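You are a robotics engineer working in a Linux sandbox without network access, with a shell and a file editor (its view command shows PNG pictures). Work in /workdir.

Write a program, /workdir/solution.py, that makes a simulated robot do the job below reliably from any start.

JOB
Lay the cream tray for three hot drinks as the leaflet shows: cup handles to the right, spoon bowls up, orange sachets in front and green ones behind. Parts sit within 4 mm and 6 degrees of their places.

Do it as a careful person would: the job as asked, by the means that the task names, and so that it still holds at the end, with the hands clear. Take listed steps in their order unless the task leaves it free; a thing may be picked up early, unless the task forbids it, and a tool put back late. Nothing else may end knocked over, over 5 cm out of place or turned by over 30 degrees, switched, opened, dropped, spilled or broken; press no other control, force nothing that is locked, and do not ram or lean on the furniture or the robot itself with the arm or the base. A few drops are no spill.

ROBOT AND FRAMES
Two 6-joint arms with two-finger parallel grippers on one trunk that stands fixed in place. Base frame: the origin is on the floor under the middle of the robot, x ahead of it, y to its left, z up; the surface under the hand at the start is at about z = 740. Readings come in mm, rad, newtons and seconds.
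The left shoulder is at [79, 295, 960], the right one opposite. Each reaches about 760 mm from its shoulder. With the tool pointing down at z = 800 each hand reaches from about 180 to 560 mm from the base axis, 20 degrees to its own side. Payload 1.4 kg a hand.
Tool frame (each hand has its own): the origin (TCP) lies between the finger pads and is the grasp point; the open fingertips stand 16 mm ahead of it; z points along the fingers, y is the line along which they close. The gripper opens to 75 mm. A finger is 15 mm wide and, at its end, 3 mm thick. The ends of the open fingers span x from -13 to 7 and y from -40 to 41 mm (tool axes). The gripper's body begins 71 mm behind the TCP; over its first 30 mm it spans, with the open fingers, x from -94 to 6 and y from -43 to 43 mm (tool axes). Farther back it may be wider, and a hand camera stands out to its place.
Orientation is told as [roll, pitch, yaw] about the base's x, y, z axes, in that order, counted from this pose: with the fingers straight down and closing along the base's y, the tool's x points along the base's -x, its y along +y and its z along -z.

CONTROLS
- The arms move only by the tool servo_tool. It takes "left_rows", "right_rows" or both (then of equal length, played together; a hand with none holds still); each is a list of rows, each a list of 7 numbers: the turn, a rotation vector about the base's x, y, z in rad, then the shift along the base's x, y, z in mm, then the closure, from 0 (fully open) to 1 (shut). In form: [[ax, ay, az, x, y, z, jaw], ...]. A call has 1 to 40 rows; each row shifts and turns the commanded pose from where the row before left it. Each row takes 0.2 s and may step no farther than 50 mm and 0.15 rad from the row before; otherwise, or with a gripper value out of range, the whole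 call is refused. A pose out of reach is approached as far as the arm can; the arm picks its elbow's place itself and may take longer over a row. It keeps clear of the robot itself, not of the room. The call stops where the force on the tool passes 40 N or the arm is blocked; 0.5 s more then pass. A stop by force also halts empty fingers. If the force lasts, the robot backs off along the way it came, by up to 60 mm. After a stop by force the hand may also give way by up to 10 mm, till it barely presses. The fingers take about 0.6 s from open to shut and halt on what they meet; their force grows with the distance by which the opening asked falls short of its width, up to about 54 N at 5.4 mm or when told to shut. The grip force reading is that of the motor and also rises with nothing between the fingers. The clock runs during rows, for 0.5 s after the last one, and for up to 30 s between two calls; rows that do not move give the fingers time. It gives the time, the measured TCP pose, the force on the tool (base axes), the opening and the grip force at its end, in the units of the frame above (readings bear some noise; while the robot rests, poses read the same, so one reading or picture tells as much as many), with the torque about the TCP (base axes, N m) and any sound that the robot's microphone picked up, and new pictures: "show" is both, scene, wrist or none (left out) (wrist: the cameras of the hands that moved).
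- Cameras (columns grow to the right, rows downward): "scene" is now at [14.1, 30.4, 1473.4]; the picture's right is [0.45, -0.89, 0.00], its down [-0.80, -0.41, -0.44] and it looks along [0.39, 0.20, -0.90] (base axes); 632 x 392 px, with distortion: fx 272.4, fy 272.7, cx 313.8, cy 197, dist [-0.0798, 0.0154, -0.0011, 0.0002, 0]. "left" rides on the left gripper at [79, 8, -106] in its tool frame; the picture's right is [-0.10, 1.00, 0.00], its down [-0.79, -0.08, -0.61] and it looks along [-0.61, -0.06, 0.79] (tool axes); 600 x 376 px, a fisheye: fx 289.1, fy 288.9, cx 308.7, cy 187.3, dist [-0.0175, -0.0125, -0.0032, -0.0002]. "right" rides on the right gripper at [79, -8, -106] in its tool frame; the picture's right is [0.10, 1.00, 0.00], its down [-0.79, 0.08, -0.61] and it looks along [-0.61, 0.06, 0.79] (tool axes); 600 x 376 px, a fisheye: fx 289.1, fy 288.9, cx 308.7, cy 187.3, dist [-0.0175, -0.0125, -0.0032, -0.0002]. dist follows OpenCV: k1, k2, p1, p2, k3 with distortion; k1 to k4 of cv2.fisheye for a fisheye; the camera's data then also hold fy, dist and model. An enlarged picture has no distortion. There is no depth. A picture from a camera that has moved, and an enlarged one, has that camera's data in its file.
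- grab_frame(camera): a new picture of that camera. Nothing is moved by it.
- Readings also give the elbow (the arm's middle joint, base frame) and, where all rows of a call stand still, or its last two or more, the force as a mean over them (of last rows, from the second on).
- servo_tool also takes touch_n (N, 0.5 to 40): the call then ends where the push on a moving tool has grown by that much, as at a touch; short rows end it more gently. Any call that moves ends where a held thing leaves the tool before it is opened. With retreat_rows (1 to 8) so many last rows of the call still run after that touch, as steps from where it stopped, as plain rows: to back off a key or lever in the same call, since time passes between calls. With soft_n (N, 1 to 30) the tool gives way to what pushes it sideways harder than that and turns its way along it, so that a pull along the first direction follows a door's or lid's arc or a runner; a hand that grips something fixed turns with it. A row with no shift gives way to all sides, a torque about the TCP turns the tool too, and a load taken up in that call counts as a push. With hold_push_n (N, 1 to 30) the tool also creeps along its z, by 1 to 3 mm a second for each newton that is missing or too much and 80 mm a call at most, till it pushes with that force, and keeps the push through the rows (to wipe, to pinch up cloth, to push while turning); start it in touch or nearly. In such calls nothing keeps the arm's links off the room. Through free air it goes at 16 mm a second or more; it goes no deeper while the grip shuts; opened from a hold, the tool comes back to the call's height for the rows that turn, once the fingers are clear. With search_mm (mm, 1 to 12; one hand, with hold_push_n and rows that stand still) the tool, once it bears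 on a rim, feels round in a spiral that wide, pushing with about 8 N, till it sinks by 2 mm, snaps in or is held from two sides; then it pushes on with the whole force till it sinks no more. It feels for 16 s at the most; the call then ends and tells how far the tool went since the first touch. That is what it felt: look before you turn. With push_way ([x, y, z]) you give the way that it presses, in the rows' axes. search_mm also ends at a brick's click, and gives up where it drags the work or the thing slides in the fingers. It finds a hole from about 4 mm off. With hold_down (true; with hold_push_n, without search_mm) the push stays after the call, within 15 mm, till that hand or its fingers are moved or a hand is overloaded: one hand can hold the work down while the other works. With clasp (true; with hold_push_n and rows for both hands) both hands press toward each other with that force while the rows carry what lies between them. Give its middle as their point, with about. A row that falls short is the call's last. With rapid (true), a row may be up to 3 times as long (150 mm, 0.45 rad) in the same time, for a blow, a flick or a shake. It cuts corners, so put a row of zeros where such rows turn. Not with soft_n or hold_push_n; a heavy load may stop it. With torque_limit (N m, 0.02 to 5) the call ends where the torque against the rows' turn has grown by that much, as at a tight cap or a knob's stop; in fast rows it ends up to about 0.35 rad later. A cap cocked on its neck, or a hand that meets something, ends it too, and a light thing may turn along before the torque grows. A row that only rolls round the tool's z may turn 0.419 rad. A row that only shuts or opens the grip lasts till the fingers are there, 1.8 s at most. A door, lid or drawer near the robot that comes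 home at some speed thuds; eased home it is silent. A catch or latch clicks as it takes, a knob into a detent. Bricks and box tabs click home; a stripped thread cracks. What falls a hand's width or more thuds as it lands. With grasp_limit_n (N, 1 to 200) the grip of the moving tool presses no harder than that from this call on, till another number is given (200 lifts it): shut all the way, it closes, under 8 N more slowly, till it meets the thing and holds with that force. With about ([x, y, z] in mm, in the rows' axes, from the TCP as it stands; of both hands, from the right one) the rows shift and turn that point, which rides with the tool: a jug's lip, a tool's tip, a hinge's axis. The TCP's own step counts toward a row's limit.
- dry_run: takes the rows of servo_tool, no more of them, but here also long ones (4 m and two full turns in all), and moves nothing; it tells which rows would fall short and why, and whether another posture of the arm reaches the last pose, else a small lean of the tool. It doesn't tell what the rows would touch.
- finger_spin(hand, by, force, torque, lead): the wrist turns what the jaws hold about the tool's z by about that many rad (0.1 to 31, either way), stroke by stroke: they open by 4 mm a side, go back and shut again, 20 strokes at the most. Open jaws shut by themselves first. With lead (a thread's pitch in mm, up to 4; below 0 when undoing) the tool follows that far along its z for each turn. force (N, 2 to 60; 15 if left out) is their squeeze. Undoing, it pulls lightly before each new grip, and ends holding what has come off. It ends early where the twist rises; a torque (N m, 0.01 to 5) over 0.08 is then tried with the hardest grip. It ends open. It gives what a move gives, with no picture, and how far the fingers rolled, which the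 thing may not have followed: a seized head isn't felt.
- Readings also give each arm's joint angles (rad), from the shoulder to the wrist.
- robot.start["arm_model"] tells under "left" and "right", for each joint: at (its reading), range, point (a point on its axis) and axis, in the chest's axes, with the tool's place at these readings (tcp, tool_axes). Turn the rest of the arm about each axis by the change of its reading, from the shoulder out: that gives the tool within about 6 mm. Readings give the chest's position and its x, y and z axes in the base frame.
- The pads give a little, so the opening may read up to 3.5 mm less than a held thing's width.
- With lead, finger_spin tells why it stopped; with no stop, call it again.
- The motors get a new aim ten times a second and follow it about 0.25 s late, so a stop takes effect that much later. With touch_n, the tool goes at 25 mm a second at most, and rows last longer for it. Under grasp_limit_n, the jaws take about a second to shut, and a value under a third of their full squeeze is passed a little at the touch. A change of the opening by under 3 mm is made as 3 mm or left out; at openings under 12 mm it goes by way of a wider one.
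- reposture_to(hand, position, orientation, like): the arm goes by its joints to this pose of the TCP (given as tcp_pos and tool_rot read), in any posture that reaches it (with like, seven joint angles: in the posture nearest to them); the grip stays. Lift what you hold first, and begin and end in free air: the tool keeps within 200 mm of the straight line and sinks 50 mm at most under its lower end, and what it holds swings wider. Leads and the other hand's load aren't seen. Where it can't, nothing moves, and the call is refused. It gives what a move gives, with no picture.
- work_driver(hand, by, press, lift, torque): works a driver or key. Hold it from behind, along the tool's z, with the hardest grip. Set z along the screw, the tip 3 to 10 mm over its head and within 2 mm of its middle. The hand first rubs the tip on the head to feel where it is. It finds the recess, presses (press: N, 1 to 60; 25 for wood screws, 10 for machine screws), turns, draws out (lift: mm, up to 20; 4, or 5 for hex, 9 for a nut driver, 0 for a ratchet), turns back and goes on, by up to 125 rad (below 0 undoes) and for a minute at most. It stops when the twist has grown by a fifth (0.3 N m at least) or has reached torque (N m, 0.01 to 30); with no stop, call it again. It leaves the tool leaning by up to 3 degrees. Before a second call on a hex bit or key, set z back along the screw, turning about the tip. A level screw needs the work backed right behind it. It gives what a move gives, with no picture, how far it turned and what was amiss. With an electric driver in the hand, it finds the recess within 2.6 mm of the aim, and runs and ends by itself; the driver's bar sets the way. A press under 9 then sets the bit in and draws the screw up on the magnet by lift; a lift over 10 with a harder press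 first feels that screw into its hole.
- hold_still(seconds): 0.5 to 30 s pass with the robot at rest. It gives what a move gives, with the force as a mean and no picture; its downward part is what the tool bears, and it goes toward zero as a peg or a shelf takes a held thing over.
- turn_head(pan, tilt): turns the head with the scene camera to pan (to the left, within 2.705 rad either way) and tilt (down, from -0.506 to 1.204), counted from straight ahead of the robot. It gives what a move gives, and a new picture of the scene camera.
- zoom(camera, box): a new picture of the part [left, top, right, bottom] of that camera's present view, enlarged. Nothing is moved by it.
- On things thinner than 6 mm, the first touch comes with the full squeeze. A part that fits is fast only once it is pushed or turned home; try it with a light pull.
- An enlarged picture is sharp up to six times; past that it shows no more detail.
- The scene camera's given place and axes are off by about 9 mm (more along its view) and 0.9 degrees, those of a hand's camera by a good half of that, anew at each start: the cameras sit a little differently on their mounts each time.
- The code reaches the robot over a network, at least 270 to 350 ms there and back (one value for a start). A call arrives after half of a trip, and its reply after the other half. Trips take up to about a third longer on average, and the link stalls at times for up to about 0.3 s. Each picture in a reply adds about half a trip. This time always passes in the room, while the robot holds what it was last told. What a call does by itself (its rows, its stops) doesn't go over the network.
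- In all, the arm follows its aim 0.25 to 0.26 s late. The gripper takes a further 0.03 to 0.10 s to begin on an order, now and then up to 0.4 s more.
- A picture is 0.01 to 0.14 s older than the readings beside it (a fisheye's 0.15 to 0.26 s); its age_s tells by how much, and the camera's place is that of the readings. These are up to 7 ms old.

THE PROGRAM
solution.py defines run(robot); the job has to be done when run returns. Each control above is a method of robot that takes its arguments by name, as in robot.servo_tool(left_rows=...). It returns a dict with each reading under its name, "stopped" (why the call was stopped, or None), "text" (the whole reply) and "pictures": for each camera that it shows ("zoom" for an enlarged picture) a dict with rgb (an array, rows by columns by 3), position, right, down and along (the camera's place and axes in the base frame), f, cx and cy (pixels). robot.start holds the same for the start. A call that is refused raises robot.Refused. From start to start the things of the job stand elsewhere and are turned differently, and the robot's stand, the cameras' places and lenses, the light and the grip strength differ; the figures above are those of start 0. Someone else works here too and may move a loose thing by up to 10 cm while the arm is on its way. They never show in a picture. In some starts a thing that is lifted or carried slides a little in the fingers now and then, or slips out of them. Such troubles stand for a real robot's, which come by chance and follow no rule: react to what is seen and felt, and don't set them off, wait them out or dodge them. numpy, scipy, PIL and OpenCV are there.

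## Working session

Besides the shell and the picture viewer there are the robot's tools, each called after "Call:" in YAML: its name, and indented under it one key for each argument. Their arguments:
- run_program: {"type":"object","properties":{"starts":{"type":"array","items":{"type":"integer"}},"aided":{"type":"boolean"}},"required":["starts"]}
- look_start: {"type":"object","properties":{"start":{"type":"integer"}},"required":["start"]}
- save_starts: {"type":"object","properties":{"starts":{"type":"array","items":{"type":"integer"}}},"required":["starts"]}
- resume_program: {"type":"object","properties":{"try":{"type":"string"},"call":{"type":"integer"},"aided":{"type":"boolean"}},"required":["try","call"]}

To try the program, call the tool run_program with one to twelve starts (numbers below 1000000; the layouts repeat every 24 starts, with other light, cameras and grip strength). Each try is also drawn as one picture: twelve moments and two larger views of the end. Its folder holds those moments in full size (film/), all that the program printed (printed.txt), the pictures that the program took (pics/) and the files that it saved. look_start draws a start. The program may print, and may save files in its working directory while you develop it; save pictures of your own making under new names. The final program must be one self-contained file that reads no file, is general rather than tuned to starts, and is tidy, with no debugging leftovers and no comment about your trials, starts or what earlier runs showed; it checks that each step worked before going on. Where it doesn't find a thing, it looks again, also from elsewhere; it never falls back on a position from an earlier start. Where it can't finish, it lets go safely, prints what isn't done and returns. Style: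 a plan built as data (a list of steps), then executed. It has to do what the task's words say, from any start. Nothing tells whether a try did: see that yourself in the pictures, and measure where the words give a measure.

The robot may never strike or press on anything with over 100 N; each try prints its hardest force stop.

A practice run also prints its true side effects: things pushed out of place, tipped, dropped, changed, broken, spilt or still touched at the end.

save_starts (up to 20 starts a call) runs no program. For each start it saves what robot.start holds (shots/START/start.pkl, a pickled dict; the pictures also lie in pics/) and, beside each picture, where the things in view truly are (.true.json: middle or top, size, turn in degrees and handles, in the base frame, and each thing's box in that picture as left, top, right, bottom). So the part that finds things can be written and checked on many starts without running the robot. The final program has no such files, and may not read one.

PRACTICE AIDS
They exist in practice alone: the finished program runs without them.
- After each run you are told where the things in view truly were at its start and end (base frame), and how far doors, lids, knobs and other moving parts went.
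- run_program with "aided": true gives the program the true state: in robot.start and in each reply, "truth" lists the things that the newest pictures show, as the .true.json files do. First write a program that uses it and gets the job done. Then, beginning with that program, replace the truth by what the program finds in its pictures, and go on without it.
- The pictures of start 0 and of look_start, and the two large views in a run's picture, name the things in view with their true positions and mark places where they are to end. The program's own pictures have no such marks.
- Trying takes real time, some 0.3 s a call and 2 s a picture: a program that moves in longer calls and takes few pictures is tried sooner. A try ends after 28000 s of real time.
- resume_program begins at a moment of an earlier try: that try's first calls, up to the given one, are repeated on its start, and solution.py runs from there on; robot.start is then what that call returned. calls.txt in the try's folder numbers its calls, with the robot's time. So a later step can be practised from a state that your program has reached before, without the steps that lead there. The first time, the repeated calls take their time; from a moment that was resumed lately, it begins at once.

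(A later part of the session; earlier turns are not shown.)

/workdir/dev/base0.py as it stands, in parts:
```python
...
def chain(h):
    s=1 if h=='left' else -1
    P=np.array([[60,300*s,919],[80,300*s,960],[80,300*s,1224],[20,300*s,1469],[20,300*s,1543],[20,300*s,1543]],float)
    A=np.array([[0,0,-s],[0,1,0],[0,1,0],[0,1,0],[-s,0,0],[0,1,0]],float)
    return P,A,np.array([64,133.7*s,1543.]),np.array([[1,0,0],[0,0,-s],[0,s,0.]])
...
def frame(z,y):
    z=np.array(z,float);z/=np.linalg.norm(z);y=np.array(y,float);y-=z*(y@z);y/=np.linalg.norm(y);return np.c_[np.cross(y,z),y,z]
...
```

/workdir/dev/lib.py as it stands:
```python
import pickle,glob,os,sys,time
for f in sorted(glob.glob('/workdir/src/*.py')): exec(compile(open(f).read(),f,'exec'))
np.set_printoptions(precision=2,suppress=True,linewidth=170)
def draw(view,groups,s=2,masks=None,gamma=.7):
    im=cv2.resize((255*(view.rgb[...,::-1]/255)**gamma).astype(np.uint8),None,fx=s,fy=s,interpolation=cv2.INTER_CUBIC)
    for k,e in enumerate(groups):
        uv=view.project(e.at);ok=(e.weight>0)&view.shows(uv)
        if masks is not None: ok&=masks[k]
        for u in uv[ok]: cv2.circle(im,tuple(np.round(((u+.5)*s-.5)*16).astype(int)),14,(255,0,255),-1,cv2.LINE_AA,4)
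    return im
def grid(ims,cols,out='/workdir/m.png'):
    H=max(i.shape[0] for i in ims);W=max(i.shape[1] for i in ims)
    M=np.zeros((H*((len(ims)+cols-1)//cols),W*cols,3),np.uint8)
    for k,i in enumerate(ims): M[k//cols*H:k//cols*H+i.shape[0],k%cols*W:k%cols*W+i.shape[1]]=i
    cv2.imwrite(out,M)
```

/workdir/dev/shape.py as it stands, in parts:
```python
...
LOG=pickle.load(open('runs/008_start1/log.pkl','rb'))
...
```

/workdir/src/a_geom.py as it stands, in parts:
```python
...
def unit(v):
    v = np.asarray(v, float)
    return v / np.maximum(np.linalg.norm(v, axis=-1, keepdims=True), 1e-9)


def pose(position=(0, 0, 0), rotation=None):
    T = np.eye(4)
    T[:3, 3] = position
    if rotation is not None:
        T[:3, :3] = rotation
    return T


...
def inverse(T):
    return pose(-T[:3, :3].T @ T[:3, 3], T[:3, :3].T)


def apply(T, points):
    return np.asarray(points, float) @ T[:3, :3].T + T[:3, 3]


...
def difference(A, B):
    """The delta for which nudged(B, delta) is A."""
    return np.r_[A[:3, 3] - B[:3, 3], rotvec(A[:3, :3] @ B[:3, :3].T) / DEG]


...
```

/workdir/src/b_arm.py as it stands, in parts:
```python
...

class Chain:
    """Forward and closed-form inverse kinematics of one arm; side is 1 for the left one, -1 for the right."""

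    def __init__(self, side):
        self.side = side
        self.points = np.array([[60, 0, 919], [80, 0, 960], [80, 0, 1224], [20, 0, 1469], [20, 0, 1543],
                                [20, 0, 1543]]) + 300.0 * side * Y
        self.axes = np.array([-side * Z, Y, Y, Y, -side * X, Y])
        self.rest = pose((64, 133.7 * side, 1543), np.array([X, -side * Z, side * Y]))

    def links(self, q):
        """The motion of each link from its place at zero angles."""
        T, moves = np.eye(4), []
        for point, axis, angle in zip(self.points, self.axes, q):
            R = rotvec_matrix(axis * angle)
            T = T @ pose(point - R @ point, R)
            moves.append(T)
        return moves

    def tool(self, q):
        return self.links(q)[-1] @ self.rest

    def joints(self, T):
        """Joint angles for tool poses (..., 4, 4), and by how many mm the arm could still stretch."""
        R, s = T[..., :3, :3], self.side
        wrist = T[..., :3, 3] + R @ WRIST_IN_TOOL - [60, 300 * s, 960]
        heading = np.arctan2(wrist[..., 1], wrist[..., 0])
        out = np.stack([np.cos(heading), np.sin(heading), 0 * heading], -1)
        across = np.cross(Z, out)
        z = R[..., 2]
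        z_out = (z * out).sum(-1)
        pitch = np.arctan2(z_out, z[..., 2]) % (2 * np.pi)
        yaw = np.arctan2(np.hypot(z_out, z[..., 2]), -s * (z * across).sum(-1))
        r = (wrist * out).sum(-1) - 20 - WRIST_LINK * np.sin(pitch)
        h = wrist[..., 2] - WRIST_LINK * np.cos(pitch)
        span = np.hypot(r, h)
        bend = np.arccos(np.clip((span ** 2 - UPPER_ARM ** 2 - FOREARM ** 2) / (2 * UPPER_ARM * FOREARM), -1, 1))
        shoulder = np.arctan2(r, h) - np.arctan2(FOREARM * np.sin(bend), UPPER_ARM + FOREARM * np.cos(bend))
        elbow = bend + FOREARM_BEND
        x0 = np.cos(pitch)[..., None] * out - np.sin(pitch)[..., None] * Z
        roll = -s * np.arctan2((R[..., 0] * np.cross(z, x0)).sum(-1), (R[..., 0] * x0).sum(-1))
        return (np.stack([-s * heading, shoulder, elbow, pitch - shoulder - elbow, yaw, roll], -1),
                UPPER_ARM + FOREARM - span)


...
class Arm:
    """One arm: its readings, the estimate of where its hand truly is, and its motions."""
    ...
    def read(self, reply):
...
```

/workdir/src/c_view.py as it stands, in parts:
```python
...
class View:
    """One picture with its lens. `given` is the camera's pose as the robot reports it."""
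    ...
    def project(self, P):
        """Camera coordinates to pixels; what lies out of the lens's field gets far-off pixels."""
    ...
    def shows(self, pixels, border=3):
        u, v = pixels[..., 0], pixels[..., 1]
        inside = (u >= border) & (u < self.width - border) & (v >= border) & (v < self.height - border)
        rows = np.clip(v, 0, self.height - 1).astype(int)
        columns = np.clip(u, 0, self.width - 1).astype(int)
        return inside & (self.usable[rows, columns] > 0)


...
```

```bash
cd /workdir && cat > dev/t.py <<'E'
exec(open('dev/lib.py').read())
ch=Chain(1)
for run in ['009_start1','009_start6']:
    L=pickle.load(open(f'runs/{run}/log.pkl','rb'));pq=None
    print(run)
    for k,(tag,C,R,q,F) in enumerate(L[:75 if run[-1]=='1' else 56]):
        qc=ch.joints(C)[0];qr=ch.joints(R)[0]
        print(f'{tag:6s}','lag',np.round((qc-qr)*1000,1),'moved',np.round((qr-pq)*1000,1) if pq is not None else '',np.round(difference(C,R)[:3],1),F);pq=qr
E
python dev/t.py
```

```text
009_start1
arr    lag [ 0.2 -2.8  7.3 -3.3  6.5  9.1] moved  [-0.9  0.7 -0.7] [-2.5  0.4  0.2]
zero   lag [ 0.2 -3.3  8.  -3.6  6.5  9.1] moved [-0.   0.4 -0.7  0.3 -0.  -0. ] [-1.   0.7 -0.7] [-1.3 -0.2  0.2]
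zero   lag [ 0.3 -3.7  8.7 -3.9  6.5  9.2] moved [-0.   0.4 -0.7  0.3 -0.  -0. ] [-1.1  0.7 -0.7] [-2.7  1.1 -1. ]
zero   lag [ 0.3 -3.6  9.  -4.2  6.5  9.2] moved [ 0.  -0.  -0.3  0.4  0.   0. ] [-1.1  0.7 -0.8] [-2.3  0.3 -0.5]
zero   lag [ 0.3 -4.1  9.7 -4.5  6.5  9.2] moved [-0.   0.4 -0.7  0.3 -0.  -0. ] [-1.2  0.7 -0.8] [-2.1 -0.2  0.1]
zero10 lag [ 0.1 -4.6 10.2 -4.4  6.5  9. ] moved [ 0.2  0.5 -0.5 -0.1  0.   0.2] [-1.3  0.8 -0.7] [-1.3  1.1 -0.6]
tiny   lag [ 0.2 -4.5 10.2 -4.5  6.5  9. ] moved [0. 0. 0. 0. 0. 0.] [-1.3  0.8 -0.7] [-1.7  0.3  0.7]
tiny   lag [-0.  -5.1 10.9 -4.6  6.5  8.9] moved [0. 0. 0. 0. 0. 0.] [-1.4  0.9 -0.7] [-1.3  0.  -0.5]
tiny   lag [-0.3 -5.4 10.4 -3.9  6.4  8.6] moved [ 0.2  0.1  0.6 -0.7  0.   0.2] [-1.4  1.  -0.4] [-0.6 -0.1 -0.7]
tiny   lag [-0.4 -5.5 10.7 -4.1  6.4  8.5] moved [0. 0. 0. 0. 0. 0.] [-1.5  1.1 -0.5] [-0.9  0.2  1.4]
tiny   lag [-0.3 -5.6 10.7 -4.   6.4  8.6] moved [0. 0. 0. 0. 0. 0.] [-1.5  1.  -0.4] [-0.9  0.   0.6]
tiny   lag [-0.4 -5.6 10.6 -3.8  6.4  8.5] moved [ 0.   0.   0.3 -0.4  0.   0. ] [-1.5  1.  -0.4] [-1.4  0.7 -0.9]
ax0+1  lag [ 0.  -0.8  4.4 -1.4  6.4  8.9] moved [-0.8  1.6 -4.2  1.6 -0.  -0.8] [-0.7  0.7 -0.8] [-2.5  0.8 -0.6]
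ax0+1  lag [-1.  -0.6  5.6  1.1  5.8  8. ] moved [  0.7   6.2 -11.7   1.5   0.5   0.6] [-1.6  1.2 -1.2] [-2.1 -0.2 -0.4]
ax0+1  lag [-0.4 -2.8  8.   0.9  5.5  6.6] moved [ -1.    8.7 -13.    4.3   0.2   1. ] [-2.1  1.  -0.9] [-3.   0.3 -0.9]
ax0+1  lag [0.1 1.4 2.4 2.3 5.6 7.1] moved [-0.8  2.3 -5.   2.7 -0.1 -0.8] [-1.2  0.7 -1.2] [-2.7  0.9 -0.5]
ax0+1  lag [-0.9  2.1  1.3  2.7  5.5  6.1] moved [ 0.6  5.9 -9.7  3.8  0.1  0.6] [-1.   1.1 -1.2] [-2.2  0.1 -0.4]
ax0+1  lag [-0.6  1.3  3.3  1.5  5.5  6.4] moved [ -0.7   7.4 -12.9   5.5  -0.1  -0.6] [-1.2  1.  -1.4] [-3.3  0.2 -0.4]
ax0+1  lag [-0.7  1.9 -0.2  4.3  5.5  6.4] moved [-0.3  6.  -7.6  1.5 -0.1 -0.3] [-1.   1.  -0.8] [-3.1  0.7 -0.3]
ax0-1  lag [ 0.4 -3.9  6.3 -0.4  4.8  5.3] moved [-0.7 -0.8  4.5  0.4  0.8  1.4] [-1.3  0.5  0. ] [ 0.6 -0.5  0.3]
ax0-1  lag [ -0.8 -10.6  12.4  -6.9   4.6   6.1] moved [ 1.5  0.   4.8  2.2  0.2 -0.3] [-0.9  0.9  1.2] [ 2.7 -0.4  0.5]
ax0-1  lag [  0.1 -12.1  11.6  -9.6   5.3   6.8] moved [-0.5 -5.  11.6 -1.6 -0.6 -0.4] [0.  0.5 2. ] [ 2.4 -0.4  0.9]
ax0-1  lag [  0.7 -10.9  10.  -11.1   5.6   7.4] moved [-0.2 -7.7 12.3 -2.6 -0.2 -0.2] [0.7 0.2 1.9] [2.  0.  0.4]
ax0-1  lag [ -1.4  -9.9   7.5 -10.7   4.7   7.2] moved [ 2.5 -7.5 13.1 -4.5  1.   0.5] [1.3 0.9 2.1] [2.2 0.5 0. ]
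ax0-1  lag [  0.1 -10.8   9.3 -11.6   4.6   6.7] moved [-1.1 -5.6  8.7 -3.1  0.1  0.9] [1.  0.3 2. ] [ 2.6 -0.4  0. ]
ax0-1  lag [  0.9  -8.8   6.7 -11.    4.8   7.5] moved [-0.4 -8.5 13.  -4.5 -0.1 -0.4] [ 1.4 -0.1  1.8] [ 2.6 -0.1  0.8]
ax1+1  lag [-0.7 -7.6  5.2 -9.8  4.   4. ] moved [-1.8 -1.9  2.7 -1.8  0.1  0.2] [1.5 0.6 1.7] [ 2.3 -1.1  0.1]
ax1+1  lag [-2.  -9.   3.8 -8.1  3.7  1.7] moved [-2.1  0.7  2.5 -2.2 -0.3 -1.1] [1.6 1.2 2.6] [-0.1  1.  -0.6]
ax1+1  lag [-1.7 -8.7  3.7 -7.4  3.  -1.9] moved [-3.8 -1.   1.2 -1.2  0.1  0.2] [1.4 1.1 2.5] [ 1.9 -1.1 -0.6]
ax1+1  lag [-2.3 -7.8  3.5 -8.   2.5 -4.5] moved [-2.8 -1.6  1.3  0.2 -0.1 -0.7] [1.6 1.4 2.2] [ 2.8 -0.6 -0.6]
ax1+1  lag [-3.2 -8.   3.4 -7.8  2.2 -6.3] moved [-2.5 -0.4  1.1 -0.7 -0.2 -1.5] [1.6 1.8 2.3] [-1.3 -0.8 -0.5]
ax1+1  lag [ -4.   -7.3   3.6  -7.7   1.3 -11. ] moved [-2.6 -1.3  0.8 -0.5  0.3  1.3] [1.5 2.2 2. ] [4.2 0.  0.9]
ax1+1  lag [-2.6 -7.8  5.1 -8.8  1.5 -9.6] moved [-4.8 -0.1 -0.6  0.6 -0.8 -4.8] [1.3 1.6 1.8] [ 1.4  0.6 -0.8]
ax1-1  lag [-1.1 -6.6  2.7 -6.6  2.1 -5.2] moved [ 2.  -0.6  1.4 -1.8 -0.1 -1. ] [1.3 0.9 1.9] [ 1.   0.2 -0.1]
ax1-1  lag [-0.5 -7.1  4.9 -8.1  2.6 -2.6] moved [ 2.8  1.2 -3.1  2.   0.1  0.8] [1.1 0.6 1.6] [-0.9  0.7 -1. ]
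ax1-1  lag [ 0.6 -7.7  6.2 -8.8  3.1  0.5] moved [ 2.3  1.2 -2.4  1.2  0.   0.3] [0.9 0.1 1.5] [3.1 0.9 0.5]
ax1-1  lag [-0.7 -6.8  3.9 -7.4  3.8  4. ] moved [ 4.8 -0.3  1.2 -1.  -0.  -0.2] [1.2 0.6 1.7] [ 0.3 -0.8 -0.6]
ax1-1  lag [ 1.  -6.7  4.7 -8.1  4.4  7.7] moved [ 1.6  0.7 -1.9  1.2 -0.1 -0.4] [ 1.1 -0.2  1.5] [-1.   0.4 -0.5]
ax1-1  lag [-0.1 -3.9  0.5 -4.7  4.4  8.6] moved [ 4.5 -2.1  2.9 -2.8  0.6  2.5] [1.3 0.2 1.4] [-0.3 -0.1 -0.6]
ax1-1  lag [-0.8 -3.6  0.7 -5.3  4.3  7.9] moved [ 4.1  0.4 -1.4  1.1  0.7  4.1] [1.4 0.5 1.2] [-0.2  0.  -1.5]
ax2+1  lag [-0.5 -4.  -0.1  1.   4.8  8.3] moved [-0.3 -0.3 -3.9 -0.8 -0.5 -0.4] [0.1 0.6 1.6] [-1.6  0.2 -0.6]
ax2+1  lag [-0.9 -5.5 -2.1  4.5  4.8  7.9] moved [ 0.4  0.8 -2.8  2.1  0.1  0.4] [-0.1  0.8  2.7] [-1.3  0.9 -1.1]
ax2+1  lag [-1.1 -6.6  4.5  4.   4.   6.8] moved [  0.2   0.4 -11.5   6.1   0.7   1.1] [-1.7  1.   1.5] [-1.4  0.9 -0.6]
ax2+1  lag [ 0.5 -6.4 -0.6  6.   5.8  9.3] moved [-1.6 -0.8  0.2  3.5 -1.8 -2.5] [-0.9  0.4  2.7] [ 0.6 -0.3 -1.4]
ax2+1  lag [-0.1 -6.8  1.6  4.2  5.7  8.7] moved [ 0.7 -0.3 -7.2  7.4  0.1  0.6] [-1.   0.7  2.3] [-0.4  0.  -1. ]
ax2+1  lag [ 0.2 -6.6 -3.   6.7  5.9  9. ] moved [-0.4 -0.7 -0.4  3.1 -0.3 -0.3] [-0.4  0.5  3.4] [ 0.2  0.6 -1.1]
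ax2+1  lag [-0.4 -7.2 -2.5  6.8  5.8  8.4] moved [ 0.7  0.  -5.6  5.6  0.1  0.6] [-0.5  0.8  3.5] [ 1.1 -0.1 -1.2]
ax2-1  lag [ 0.2 -6.5  1.9 -0.3  6.1  9. ] moved [-0.6 -0.2  0.7  1.5 -0.3 -0.6] [0.  0.5 2.1] [ 2.9 -0.2  1. ]
ax2-1  lag [ 0.1 -4.7  4.6 -5.   4.1  8.8] moved [ 0.2 -1.2  2.3 -0.9  2.   0.2] [0.3 0.2 0.7] [ 2.6  0.2 -0.3]
ax2-1  lag [-0.6 -4.8  6.8 -8.1  4.1  8.1] moved [ 0.7  0.8  2.8 -2.5  0.   0.7] [0.5 0.5 0.2] [1.  0.1 1.1]
ax2-1  lag [ -0.9  -5.    9.4 -12.6   4.3   7.9] moved [ 0.2  0.8  2.3 -1.1 -0.2  0.3] [ 0.9  0.6 -0.4] [ 1.6 -0.3  1.2]
ax2-1  lag [-1.2 -3.6  4.4 -8.9  4.2  7.5] moved [ 0.3 -0.7  9.9 -9.2  0.1  0.3] [1.3 0.7 0.3] [1.  0.  0.9]
ax2-1  lag [ -0.9  -4.   10.3 -13.4   4.2   7.9] moved [-0.3  1.1 -1.1 -1.1  0.1 -0.3] [ 0.8  0.6 -1. ] [ 0.1 -0.7  0.8]
ax2-1  lag [-1.5 -1.2  5.  -8.9  3.9  7.3] moved [  0.6  -2.   10.  -10.    0.3   0.5] [ 1.   0.8 -0.8] [0.  0.2 1.2]
rand   lag [ 1.4 -0.   1.3  6.7  6.8  9. ] moved [ 22.9  25.  -78.8  57.2  10.5  40.4] [-1.9  0.4 -0.3] [-2.6  0.7 -0.6]
zero   lag [ 1.2 -0.1  1.4  6.6  6.7  8.8] moved [ 0.2  0.1 -0.1  0.   0.   0.2] [-1.9  0.5 -0.3] [-2.7  0.4 -0.6]
rand   lag [ -1.6 -11.2  10.7 -12.7  -8.8 -12. ] moved [ -66.9 -159.8  203.4 -118.6  -83.9 -114.8] [ 0.6 -0.3  1.8] [ 2.8  0.  -0.1]
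rand   lag [  1.6   8.  -10.   12.4  12.   12.6] moved [  46.2  180.4 -250.4  139.4   98.    81.4] [-0.7  0.8 -0.8] [-3.4  0.7  0. ]
rand   lag [-2.1 -6.3  3.6 -9.9 -7.8  9.2] moved [ -35.1  -36.2  175.  -119.6  -24.4   38.8] [ 1.9 -1.   1.6] [ 2.2  0.6 -0.4]
zero   lag [-1.5 -5.7  2.5 -7.3 -6.4  7.8] moved [-0.6 -0.7  1.  -2.6 -1.5  1.4] [ 1.5 -0.9  1.6] [ 2.7 -0.8  0.2]
rand   lag [ 0.4 -6.1  0.7 -3.1 11.2  8.2] moved [ 79.4 -32.4  26.9  -5.4  54.9  48.6] [1.2 1.2 2.2] [ 2.3 -0.4  0. ]
rand   lag [ -2.1  -7.4   5.9   4.2  -9.2 -13.2] moved [ -99.2  -74.3   37.6   26.1 -101.9  -65.4] [-2.4  0.   1.4] [ 1.9  0.  -0.1]
rand   lag [  1.7   0.6   2.6   4.9  11.4 -12.8] moved [  28.7   75.2 -191.8   98.    44.   -66.7] [-1.7  1.9 -0.9] [-2.7  0.5 -1. ]
zero   lag [  1.9  -0.7   4.7   2.2  12.  -10.7] moved [-0.2  1.3 -2.   2.7 -0.6 -2.1] [-1.5  1.8 -0.9] [-2.2  1.1  0. ]
rand   lag [ 1.3  4.7 -4.1 -2.1 -3.1  0.6] moved [ 24.   83.  -13.1 -23.   -2.9   2.5] [ 1.2 -1.3 -0.9] [-2.1  0.9  0.6]
rand   lag [ 0.3 -6.2  2.2  8.2 10.4  7.5] moved [ 69.  -51.   31.5  53.8   4.4 105.7] [-2.   1.7  2. ] [ 2.9 -0.6 -1. ]
rand   lag [ -3.1  -6.3   2.5  -9.3 -10.2  -9.2] moved [-100.   -88.9  201.  -205.7  -23.8   -0.5] [ 1.9 -0.2  2. ] [2.4 0.7 0. ]
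zero   lag [-2.9 -4.7 -0.  -5.1 -8.7 -8.9] moved [-0.2 -1.5  2.5 -4.3 -1.5 -0.3] [1.5 0.  2. ] [2.  0.2 0.4]
rand   lag [  0.5   2.8  -1.4   6.1  -2.6 -10.1] moved [   4.8  133.2 -215.3  144.2   -2.9  -75.6] [-1.3 -0.1 -0.7] [-3.4  0.3 -0.1]
rand   lag [ 0.6 -7.9  4.8 -8.3  9.7 -7. ] moved [ 33.7 -25.   82.9 -25.3  24.1  -6.9] [1.4 1.5 1.8] [3.  0.1 0. ]
rand   lag [-0.4 -0.6  4.9  4.  -3.6  8.3] moved [  -7.7   36.1 -123.2    4.4  -19.2   20.8] [-2.3 -0.5 -1. ] [-3.   0.5  0. ]
zero   lag [-1.7 -0.9  5.4  3.8 -3.8  7. ] moved [ 1.3  0.3 -0.5  0.2  0.3  1.3] [-2.3  0.1 -1. ] [-1.1  0.7  0.5]
rand   lag [ 1.  -5.6 -1.6 -3.9  2.8  3.6] moved [   7.6 -142.8  286.  -182.3    0.6   -0.4] [ 1.8 -0.3  2.7] [ 2.3 -0.2  0.5]
rand   lag [ -0.5   3.6  -0.    8.6   7.6 -10.1] moved [   6.7  114.6 -261.7  221.7  124.9  -12. ] [-2.1  2.2 -1.2] [-2.5  0.5 -1.5]
rand   lag [ -2.5   5.9  -4.2  10.5 -10.3 -11. ] moved [  -5.1   79.6 -151.3   57.2 -140.3  -47.1] [-1.8  0.1 -1.4] [-2.9 -0.1 -0.9]
009_start6
arr    lag [ -0.5   9.7 -13.3  -3.6   3.3  -9.5] moved  [ 4.   0.7 -0.6] [-3.   0.4 -0.3]
zero   lag [ -0.4   9.2 -12.6  -3.8   3.3  -9.5] moved [-0.   0.4 -0.7  0.3 -0.  -0. ] [ 3.9  0.7 -0.6] [-2.5 -0.2  0.1]
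zero   lag [ -0.4   8.8 -11.9  -4.1   3.3  -9.4] moved [-0.   0.4 -0.7  0.3 -0.  -0. ] [ 3.8  0.7 -0.6] [-1.6  0.6 -0.8]
zero   lag [ -0.5  10.9 -15.2  -0.9   3.   -9.5] moved [ 0.1 -2.1  3.3 -3.2  0.3  0.1] [ 3.8  0.7 -0.6] [-2.6 -0.4 -0.6]
zero   lag [ -0.5  10.5 -14.5  -1.1   3.   -9.5] moved [-0.   0.4 -0.7  0.3 -0.  -0. ] [ 3.7  0.7 -0.6] [-2.4 -0.5  0.2]
zero10 lag [ -0.5  10.  -13.8  -1.4   3.   -9.4] moved [-0.   0.4 -0.7  0.3 -0.  -0. ] [ 3.6  0.7 -0.6] [-2.4  0.7  0. ]
tiny   lag [ -0.9  10.  -13.7  -1.5   2.9  -9.8] moved [ 0.5  0.1 -0.2  0.1  0.1  0.5] [ 3.6  0.9 -0.6] [-0.9  0.   0.9]
tiny   lag [-0.5  5.7 -5.9 -3.1  2.8 -9.5] moved [-0.5  3.7 -7.1  1.5  0.2 -0.5] [ 2.1  0.9 -0.9] [-2.2  0.3 -0.8]
tiny   lag [-0.6  5.2 -5.1 -3.4  2.7 -9.5] moved [-0.   0.4 -0.7  0.3 -0.  -0. ] [ 2.   0.9 -0.8] [-2.4  0.6 -0.3]
tiny   lag [-0.4  4.7 -4.2 -3.7  2.8 -9.4] moved [-0.3  0.4 -0.6  0.2 -0.  -0.3] [ 1.8  0.9 -0.9] [-2.4 -0.1 -0.9]
tiny   lag [-0.4  6.3 -6.8 -0.7  2.5 -9.3] moved [ 0.1 -1.7  2.6 -3.   0.3  0. ] [ 1.7  0.8 -0.8] [-2.5  1.2  0.2]
tiny   lag [-0.5  5.9 -6.  -1.1  2.5 -9.3] moved [-0.   0.4 -0.7  0.3 -0.  -0. ] [ 1.6  0.8 -0.9] [-2.5  0.  -0.5]
ax0+1  lag [-0.6  4.7 -4.1  1.2  2.1 -9.4] moved [ -0.3   7.6 -12.3   1.7   0.3  -0.3] [ 0.6  0.9 -0.9] [-2.5  0.4 -0.6]
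ax0+1  lag [ 0.3  5.5 -4.7  6.   2.7 -8.4] moved [-1.3  5.6 -9.9 -0.8 -0.6 -1.4] [-0.5  0.7 -1.1] [-1.6 -0.3 -0.8]
ax0+1  lag [-0.5  4.9 -3.7  7.6  2.3 -9.2] moved [  0.5   7.2 -11.6   2.5   0.3   0.4] [-1.1  1.1 -1.1] [-3.2  0.4 -0.2]
ax0+1  lag [-0.1  4.7 -2.2  6.3  2.4 -8.7] moved [ -0.9   6.7 -12.2   5.4  -0.2  -0.8] [-1.2  0.9 -1.4] [-3.7 -0.6 -0.9]
ax0+1  lag [-0.7  4.7 -1.   5.1  2.3 -9.4] moved [  0.3   6.6 -12.    5.4   0.1   0.3] [-1.2  1.2 -1.7] [-3.5  0.1 -0.6]
ax0+1  lag [ -1.5   5.6  -4.9   8.1   2.1 -10.1] moved [ 0.4  5.7 -7.   1.3  0.1  0.4] [-0.9  1.5 -1.1] [-3.1 -0.6 -0.9]
ax0+1  lag [-0.4  3.3  0.7  4.7  2.3 -9.1] moved [ -1.4   8.9 -16.7   7.7  -0.3  -1.4] [-1.5  1.1 -1.6] [-3.2 -0.2 -0.8]
ax0-1  lag [-0.4 -3.6 10.2  0.1  1.6 -9.2] moved [0.4 0.3 1.5 0.3 0.8 0.4] [-2.5  1.1 -1.1] [ 1.1 -0.8  0.6]
ax0-1  lag [-0.  -6.6  1.1 -4.8  1.8 -8.1] moved [-0.  -3.6 20.   0.7 -0.2 -0.6] [1.3 0.5 2.4] [ 2.5 -0.5  0. ]
ax0-1  lag [  0.4  -6.7   6.7 -12.4   2.2  -7.7] moved [-0.1 -6.5  5.2  3.3 -0.3 -0. ] [1.6 0.3 1. ] [ 2.9 -0.5  1.3]
ax0-1  lag [-0.2 -8.1  5.4 -9.7  2.2 -7.4] moved [ 1.  -5.1 12.  -6.9  0.   0. ] [1.4 0.6 1.9] [3.7 0.  0.2]
ax0-1  lag [  0.3  -9.1   6.9 -11.2   2.4  -6.9] moved [-0.1 -5.6  9.1 -2.6 -0.1 -0.1] [1.4 0.4 1.9] [ 2.2 -0.4  0.3]
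ax0-1  lag [ -0.1 -11.1  10.2 -11.4   2.3  -7.2] moved [ 0.7 -4.4  7.2 -3.7  0.2  0.7] [0.7 0.6 1.9] [ 3.2 -0.2  0.8]
ax0-1  lag [ -1.   -9.    5.8 -10.2   2.6  -6.2] moved [ 1.3 -8.6 14.7 -5.2 -0.2 -0.7] [1.5 0.9 2.1] [ 2.8 -0.2  0.1]
ax1+1  lag [ -1.   -9.8   5.6 -10.2   2.  -10.2] moved [-3.3  0.1  1.4 -0.5 -0.   0.7] [1.6 1.  2.5] [-0.5  0.3 -1.5]
ax1+1  lag [-0.4 -4.5 -2.3 -5.7  1.8 -9.5] moved [-4.1 -6.1  9.  -5.  -0.4 -4. ] [2.3 0.6 2.3] [ 2.2 -0.3  0.4]
ax1+1  lag [ -1.3  -4.9   0.5  -6.3  -0.6 -10.4] moved [-2.5 -0.2 -1.7  0.1  1.8 -2.5] [1.7 0.7 1.8] [ 1.8 -0.8  0.6]
ax1+1  lag [-1.4 -5.7  2.5 -7.5 -0.3 -8.4] moved [-3.4  0.1 -0.9  0.7 -0.9 -5.3] [1.5 0.7 1.6] [ 2.5 -1.1 -0.4]
ax1+1  lag [ 0.1 -7.2  4.1 -9.5  0.1 -7. ] moved [-4.8  0.8 -0.5  1.6 -1.  -4.7] [1.6 0.1 1.8] [ 2.9  0.3 -0.4]
ax1+1  lag [ -0.2  -7.    5.4 -11.    0.   -7.3] moved [-3.2 -0.8 -0.3  1.  -0.5 -3.1] [1.6 0.2 1.4] [-0.6  0.4 -0.5]
ax1+1  lag [-1.9 -5.8  3.1 -8.1 -2.5 -8.9] moved [-1.7 -1.9  3.3 -3.3  1.9 -1.7] [1.5 0.6 1.5] [ 1.5 -0.2  0.2]
ax1-1  lag [ 0.3 -5.6  4.  -9.2 -1.8 -4.8] moved [ 1.2  0.5 -2.   1.5 -0.1 -0.8] [ 1.4 -0.4  1.2] [ 0.8 -1.1 -0.7]
ax1-1  lag [ 0.6 -3.7 -1.1 -6.  -1.4 -2.5] moved [ 3.1 -1.3  4.1 -2.8  0.2  1.1] [ 1.9 -0.6  1.7] [ 1.   0.5 -0.1]
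ax1-1  lag [-1.6 -4.3  1.5 -7.9 -0.9  0.2] moved [ 5.6  1.3 -3.6  2.4  0.1  0.6] [1.8 0.3 1.3] [ 2.  -0.1 -1.4]
ax1-1  lag [ 0.8 -3.9  3.7 -6.3  1.3  3.6] moved [ 1.   0.3 -3.3 -1.1 -1.6 -0.1] [ 0.7 -0.4  0.6] [-1.7  0.6  0.1]
ax1-1  lag [ 0.1 -2.6 -0.4 -3.4  1.9  6.9] moved [ 4.1 -0.6  3.  -2.4  0.   0.1] [ 1.1 -0.2  1.1] [1.1 0.2 0. ]
ax1-1  lag [ 0.9 -1.5 -1.8 -3.   2.4  9.6] moved [ 2.6 -0.4  0.2  0.2  0.1  0.6] [ 1.3 -0.6  1. ] [-0.3  0.3 -0.4]
ax1-1  lag [-0.9 -1.  -0.6 -3.8  2.   7.9] moved [ 5.2  0.3 -2.4  1.3  1.   5.2] [1.2 0.2 0.5] [-0.6  0.3 -0.9]
ax2+1  lag [ 0.5 -2.8  0.   1.4  1.5  7.3] moved [-1.4  1.1 -5.4  0.3  0.5  0.5] [-0.2 -0.3  1.1] [-1.3  0.  -0.2]
ax2+1  lag [ 0.3 -2.9 -1.8  6.3  1.1  7.2] moved [ 0.2 -0.6 -3.1  0.7  0.3  0.1] [-0.9 -0.2  1.6] [-1.   0.9 -1.9]
ax2+1  lag [-0.2 -2.2 -3.7  7.5  1.   6.7] moved [ 0.5 -1.4 -3.   4.3  0.1  0.5] [-0.7  0.   1.8] [-1.   0.1 -0.8]
ax2+1  lag [-0.4 -2.4 -4.9  9.   1.   6.5] moved [ 0.2 -0.5 -3.6  4.1  0.   0.2] [-0.7  0.1  2.2] [-1.2  0.4 -0.4]
ax2+1  lag [ 0.8 -4.5  3.5  5.8  2.9  7.8] moved [ -1.2   1.4 -13.4   8.8  -1.9  -1.3] [-2.1  0.   0.9] [-1.   1.  -1.2]
ax2+1  lag [-0.9 -3.6 -1.5  6.7  1.3  8. ] moved [ 1.7 -1.5 -0.   4.7  1.6 -0.3] [-1.   0.3  1.8] [ 0.2  0.5 -0.8]
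ax2+1  lag [-1.3 -4.6 -0.6  6.9  1.2  7.6] moved [ 0.4  0.5 -5.9  5.5  0.1  0.4] [-1.2  0.5  2. ] [-0.4  0.5 -1. ]
ax2-1  lag [-1.3 -4.1  4.4  1.2  1.2  7.6] moved [0. 0. 0. 0. 0. 0.] [-1.2  0.5  0.5] [ 1.3 -0.4  0.3]
ax2-1  lag [ 1.2 -3.2  5.8 -3.   1.5  8.1] moved [-2.5 -0.3  3.7 -1.4 -0.3 -0.5] [-0.7 -0.6 -0.2] [0.5 0.  0.3]
ax2-1  lag [-0.4 -3.3  9.2 -9.3  1.5  6.4] moved [ 1.6  0.8  1.5  0.7 -0.   1.7] [ 0.   0.1 -1. ] [0.8 0.2 0.1]
ax2-1  lag [ 0.3 -1.4  2.5 -9.4  2.2  7. ] moved [-0.7 -1.2 11.6 -5.4 -0.6 -0.6] [ 1.7 -0.3 -0.1] [ 2.9 -0.3  0.5]
ax2-1  lag [-0.5 -2.8  1.1 -8.6  2.6  8.2] moved [ 0.8  2.1  6.2 -6.4 -0.4 -1.2] [2.  0.  0.8] [ 1.1 -0.2  0.6]
ax2-1  lag [-0.9 -1.4  1.7 -6.6  2.1  7.8] moved [ 0.4 -0.7  4.3 -7.5  0.5  0.4] [1.3 0.2 0.1] [ 1.2 -0.1  0.7]
ax2-1  lag [ 0.1 -0.8  2.3 -6.9  1.8  6.9] moved [-1.   0.2  4.1 -5.3  0.3  1. ] [ 1.1 -0.2 -0.3] [ 0.7 -0.3  0.1]
rand   lag [-1.4  6.7 -9.2 13.  10.3  8.2] moved [ 27.3  18.8 -71.1  52.9   4.9  40.7] [-0.8  2.1 -0.4] [-2.3  1.1 -0.6]
zero   lag [-1.1  6.1 -7.9 11.3 10.2  6.6] moved [-0.3  0.5 -1.3  1.8  0.1  1.7] [-0.7  2.  -0.5] [-2.   0.2 -0.1]
```

```bash
cd /workdir
python - <<'E'
import re
p='/workdir/src/b_arm.py';s=open(p).read()
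old=s[s.index("    def links(self, q):"):s.index("    def joints(self, T):")]
new='''    def links(self, q):
        """The motion of each link from its place at zero angles, for angles (..., 6)."""
        T, moves = np.eye(4), []
        for i, (point, K) in enumerate(zip(self.points, self.generators)):
            angle = np.asarray(q)[..., i, None, None]
            R = np.eye(3) + np.sin(angle) * K + (1 - np.cos(angle)) * (K @ K)
            T = T @ pose(point - R @ point, R)
            moves.append(T)
        return moves

    def tool(self, q):
        return self.links(q)[-1] @ self.rest

    def spheres(self, q):
        """Spheres (x, y, z, radius) that fill the arm up to the wrist."""
        moves = self.links(q)
        return np.concatenate([moved_spheres(moves[link], np.array(balls, float) + [0, 300 * self.side, 0, 0])
                               for link, balls in ARM_SPHERES.items()], -2)

'''
s=s.replace(old,new)
s=s.replace("""        self.rest = pose((64""","""        self.generators = [np.cross(np.eye(3), axis) for axis in self.axes]
        self.rest = pose((64""")
s=s.replace('''

class Chain:''','''
ARM_SPHERES = {0: [(70, 0, 930, 55)],
               1: [(80, 0, z, 48) for z in range(970, 1230, 42)],
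               2: [(70, 0, 1240, 52), (25, 0, 1280, 45)] + [(20, 0, z, 40) for z in range(1315, 1480, 38)],
               3: [(-5, 0, 1505, 36), (-35, 0, 1543, 38)],
               4: [(20, 0, 1543, 38)]}


def hand_spheres(width):
    """Spheres (x, y, z, radius) that fill the gripper and its camera, in the tool frame."""
    balls = []
    for z, back, thickness in ((14, -6, 3), (9, -10, 4), (3, -15, 5.2), (-4, -21, 6.2), (-12, -29, 7.6), (-21, -37, 11),
                               (-31, -46, 15), (-42, -62, 20), (-56, -92, 23.5)):
        r = thickness / 2
        for x in np.linspace(back + r, 6.3 - r, int(np.ceil((6.3 - back) / max(5, thickness))) + (z < -25)):
            balls += [(x, s * (width / 2 + r), z, r) for s in (1, -1)]
    balls += [(x, y, -76, 15) for x in np.linspace(-82, -7, 5) for y in np.linspace(-29, 29, 4)]
    balls += [(-44, 0, z, 31) for z in (-103, -130)] + [(-82, 0, -98, 16)]
    balls += [(x, 0, -119, 11) for x in range(-5, 70, 16)] + [(83, 0, -119, 27)]
    return np.array(balls, float)


def moved_spheres(T, spheres):
    centres = apply(T, spheres[:, :3])
    return np.concatenate([centres, np.broadcast_to(spheres[:, 3:], centres[..., :1].shape)], -1)


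class Chain:''',1)
open(p,'w').write(s)
p='/workdir/src/a_geom.py';s=open(p).read()
s=s.replace('''    T = np.eye(4)
    T[:3, 3] = position
    if rotation is not None:
        T[:3, :3] = rotation
    return T
''','''    T = np.zeros(np.shape(position)[:-1] + (4, 4)) + np.eye(4)
    T[..., :3, 3] = position
    if rotation is not None:
        T[..., :3, :3] = rotation
    return T
''')
s=s.replace("return np.asarray(points, float) @ T[:3, :3].T + T[:3, 3]","""points = np.asarray(points, float)
    return points @ np.swapaxes(T[..., :3, :3], -1, -2) + (T[..., None, :3, 3] if points.ndim > 1 else T[..., :3, 3])""")
open(p,'w').write(s)
E
cat > dev/t.py <<'E'
exec(open('dev/lib.py').read())
class Rb: pass
ims=[]
for s in (0,3,7,10,15,20):
    r=Rb();r.start=pickle.load(open(f'shots/{s}/start.pkl','rb'));v=View(r.start['pictures']['scene']);im=draw(v,[],1.4,gamma=.6)
    for n in('left','right'):
        a=Arm(r,n);assert np.abs(a.chain.tool(a.q)-a.reading).max()<2
        S=np.vstack([a.chain.spheres(a.q),moved_spheres(a.reading,hand_spheres(a.width))])
        for b in S:
            c=apply(inverse(v.given),b[:3]);d=unit(c);e1=unit(np.cross(d,X));e2=np.cross(d,e1);t=np.linspace(0,6.3,24)[:,None]
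            if c[2]>30:cv2.polylines(im,[((v.project(c+b[3]*(np.cos(t)*e1+np.sin(t)*e2))+.5)*1.4).astype(np.int32)],True,(255,0,255),1)
    ims.append(im)
print(len(S));grid(ims,2)
E
python dev/t.py
```

```text
131
```

View /workdir/m.png

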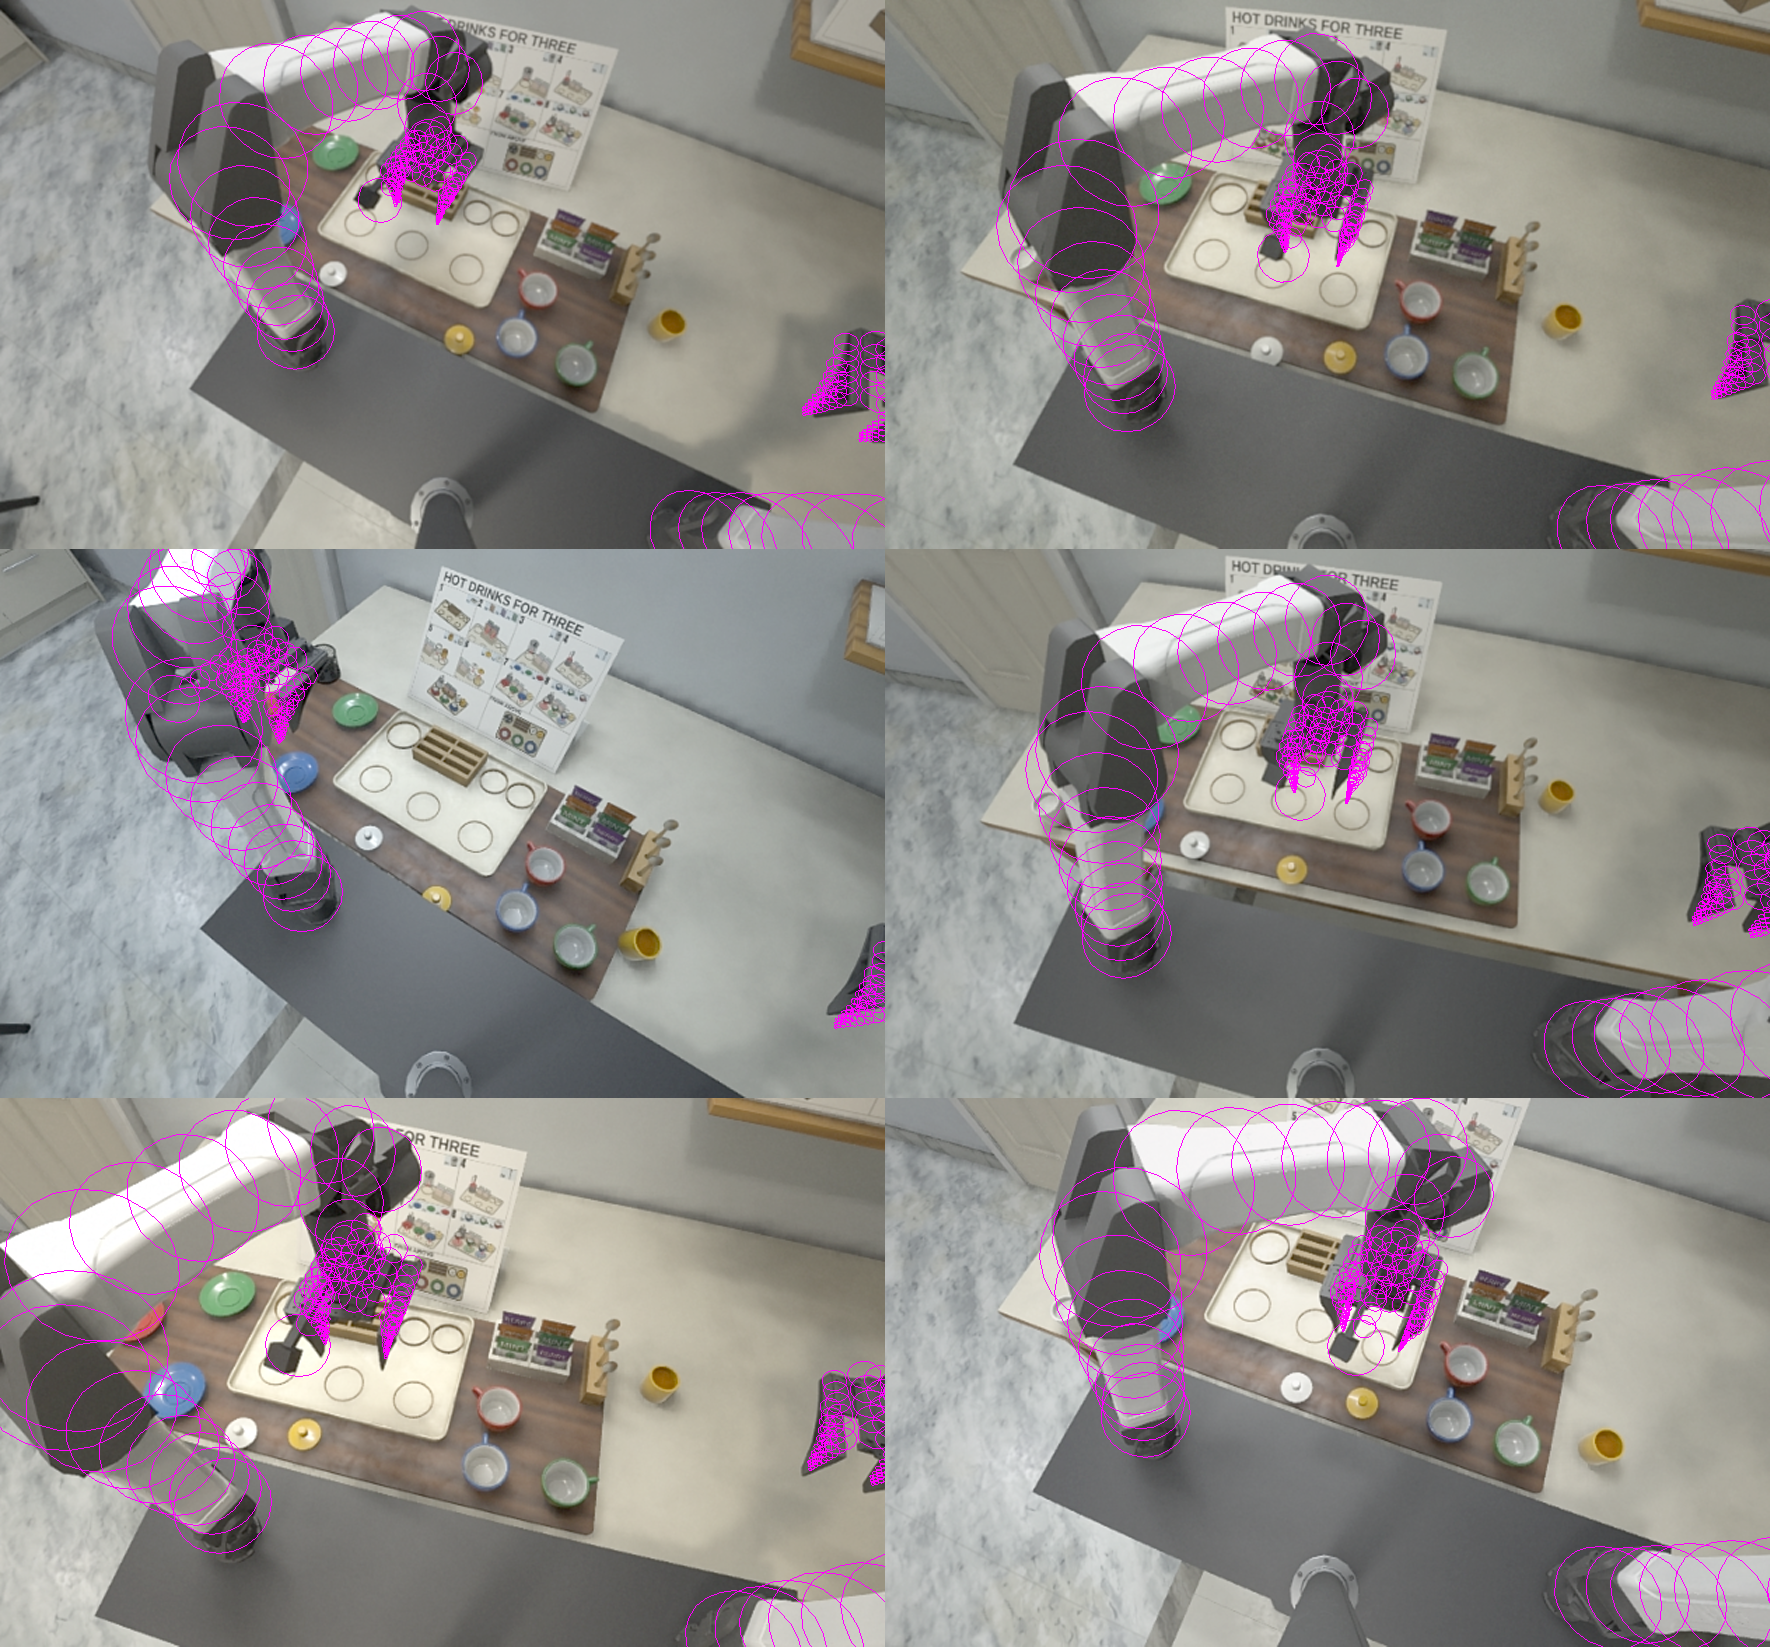

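```bash
cd /workdir && cat > dev/t.py <<'E'
exec(open('dev/shape.py').read())
ims=[]
for i,l in enumerate(LOG):
    if 'cam' not in l: continue
    v=View(l['pic']);P=np.array([[180,y,880] for y in range(-450,451,50)],float);c=apply(inverse(l['cam']),P);n=(v.shows(v.project(c))&(c[:,2]>0)).sum()
    if n>3:
        im=draw(v,[],1,gamma=.5);cv2.putText(im,str(i),(5,20),0,.7,(0,255,255),2);ims.append(im)
grid(ims[:9],3)
E
python dev/t.py
```

```text
(no output)
```

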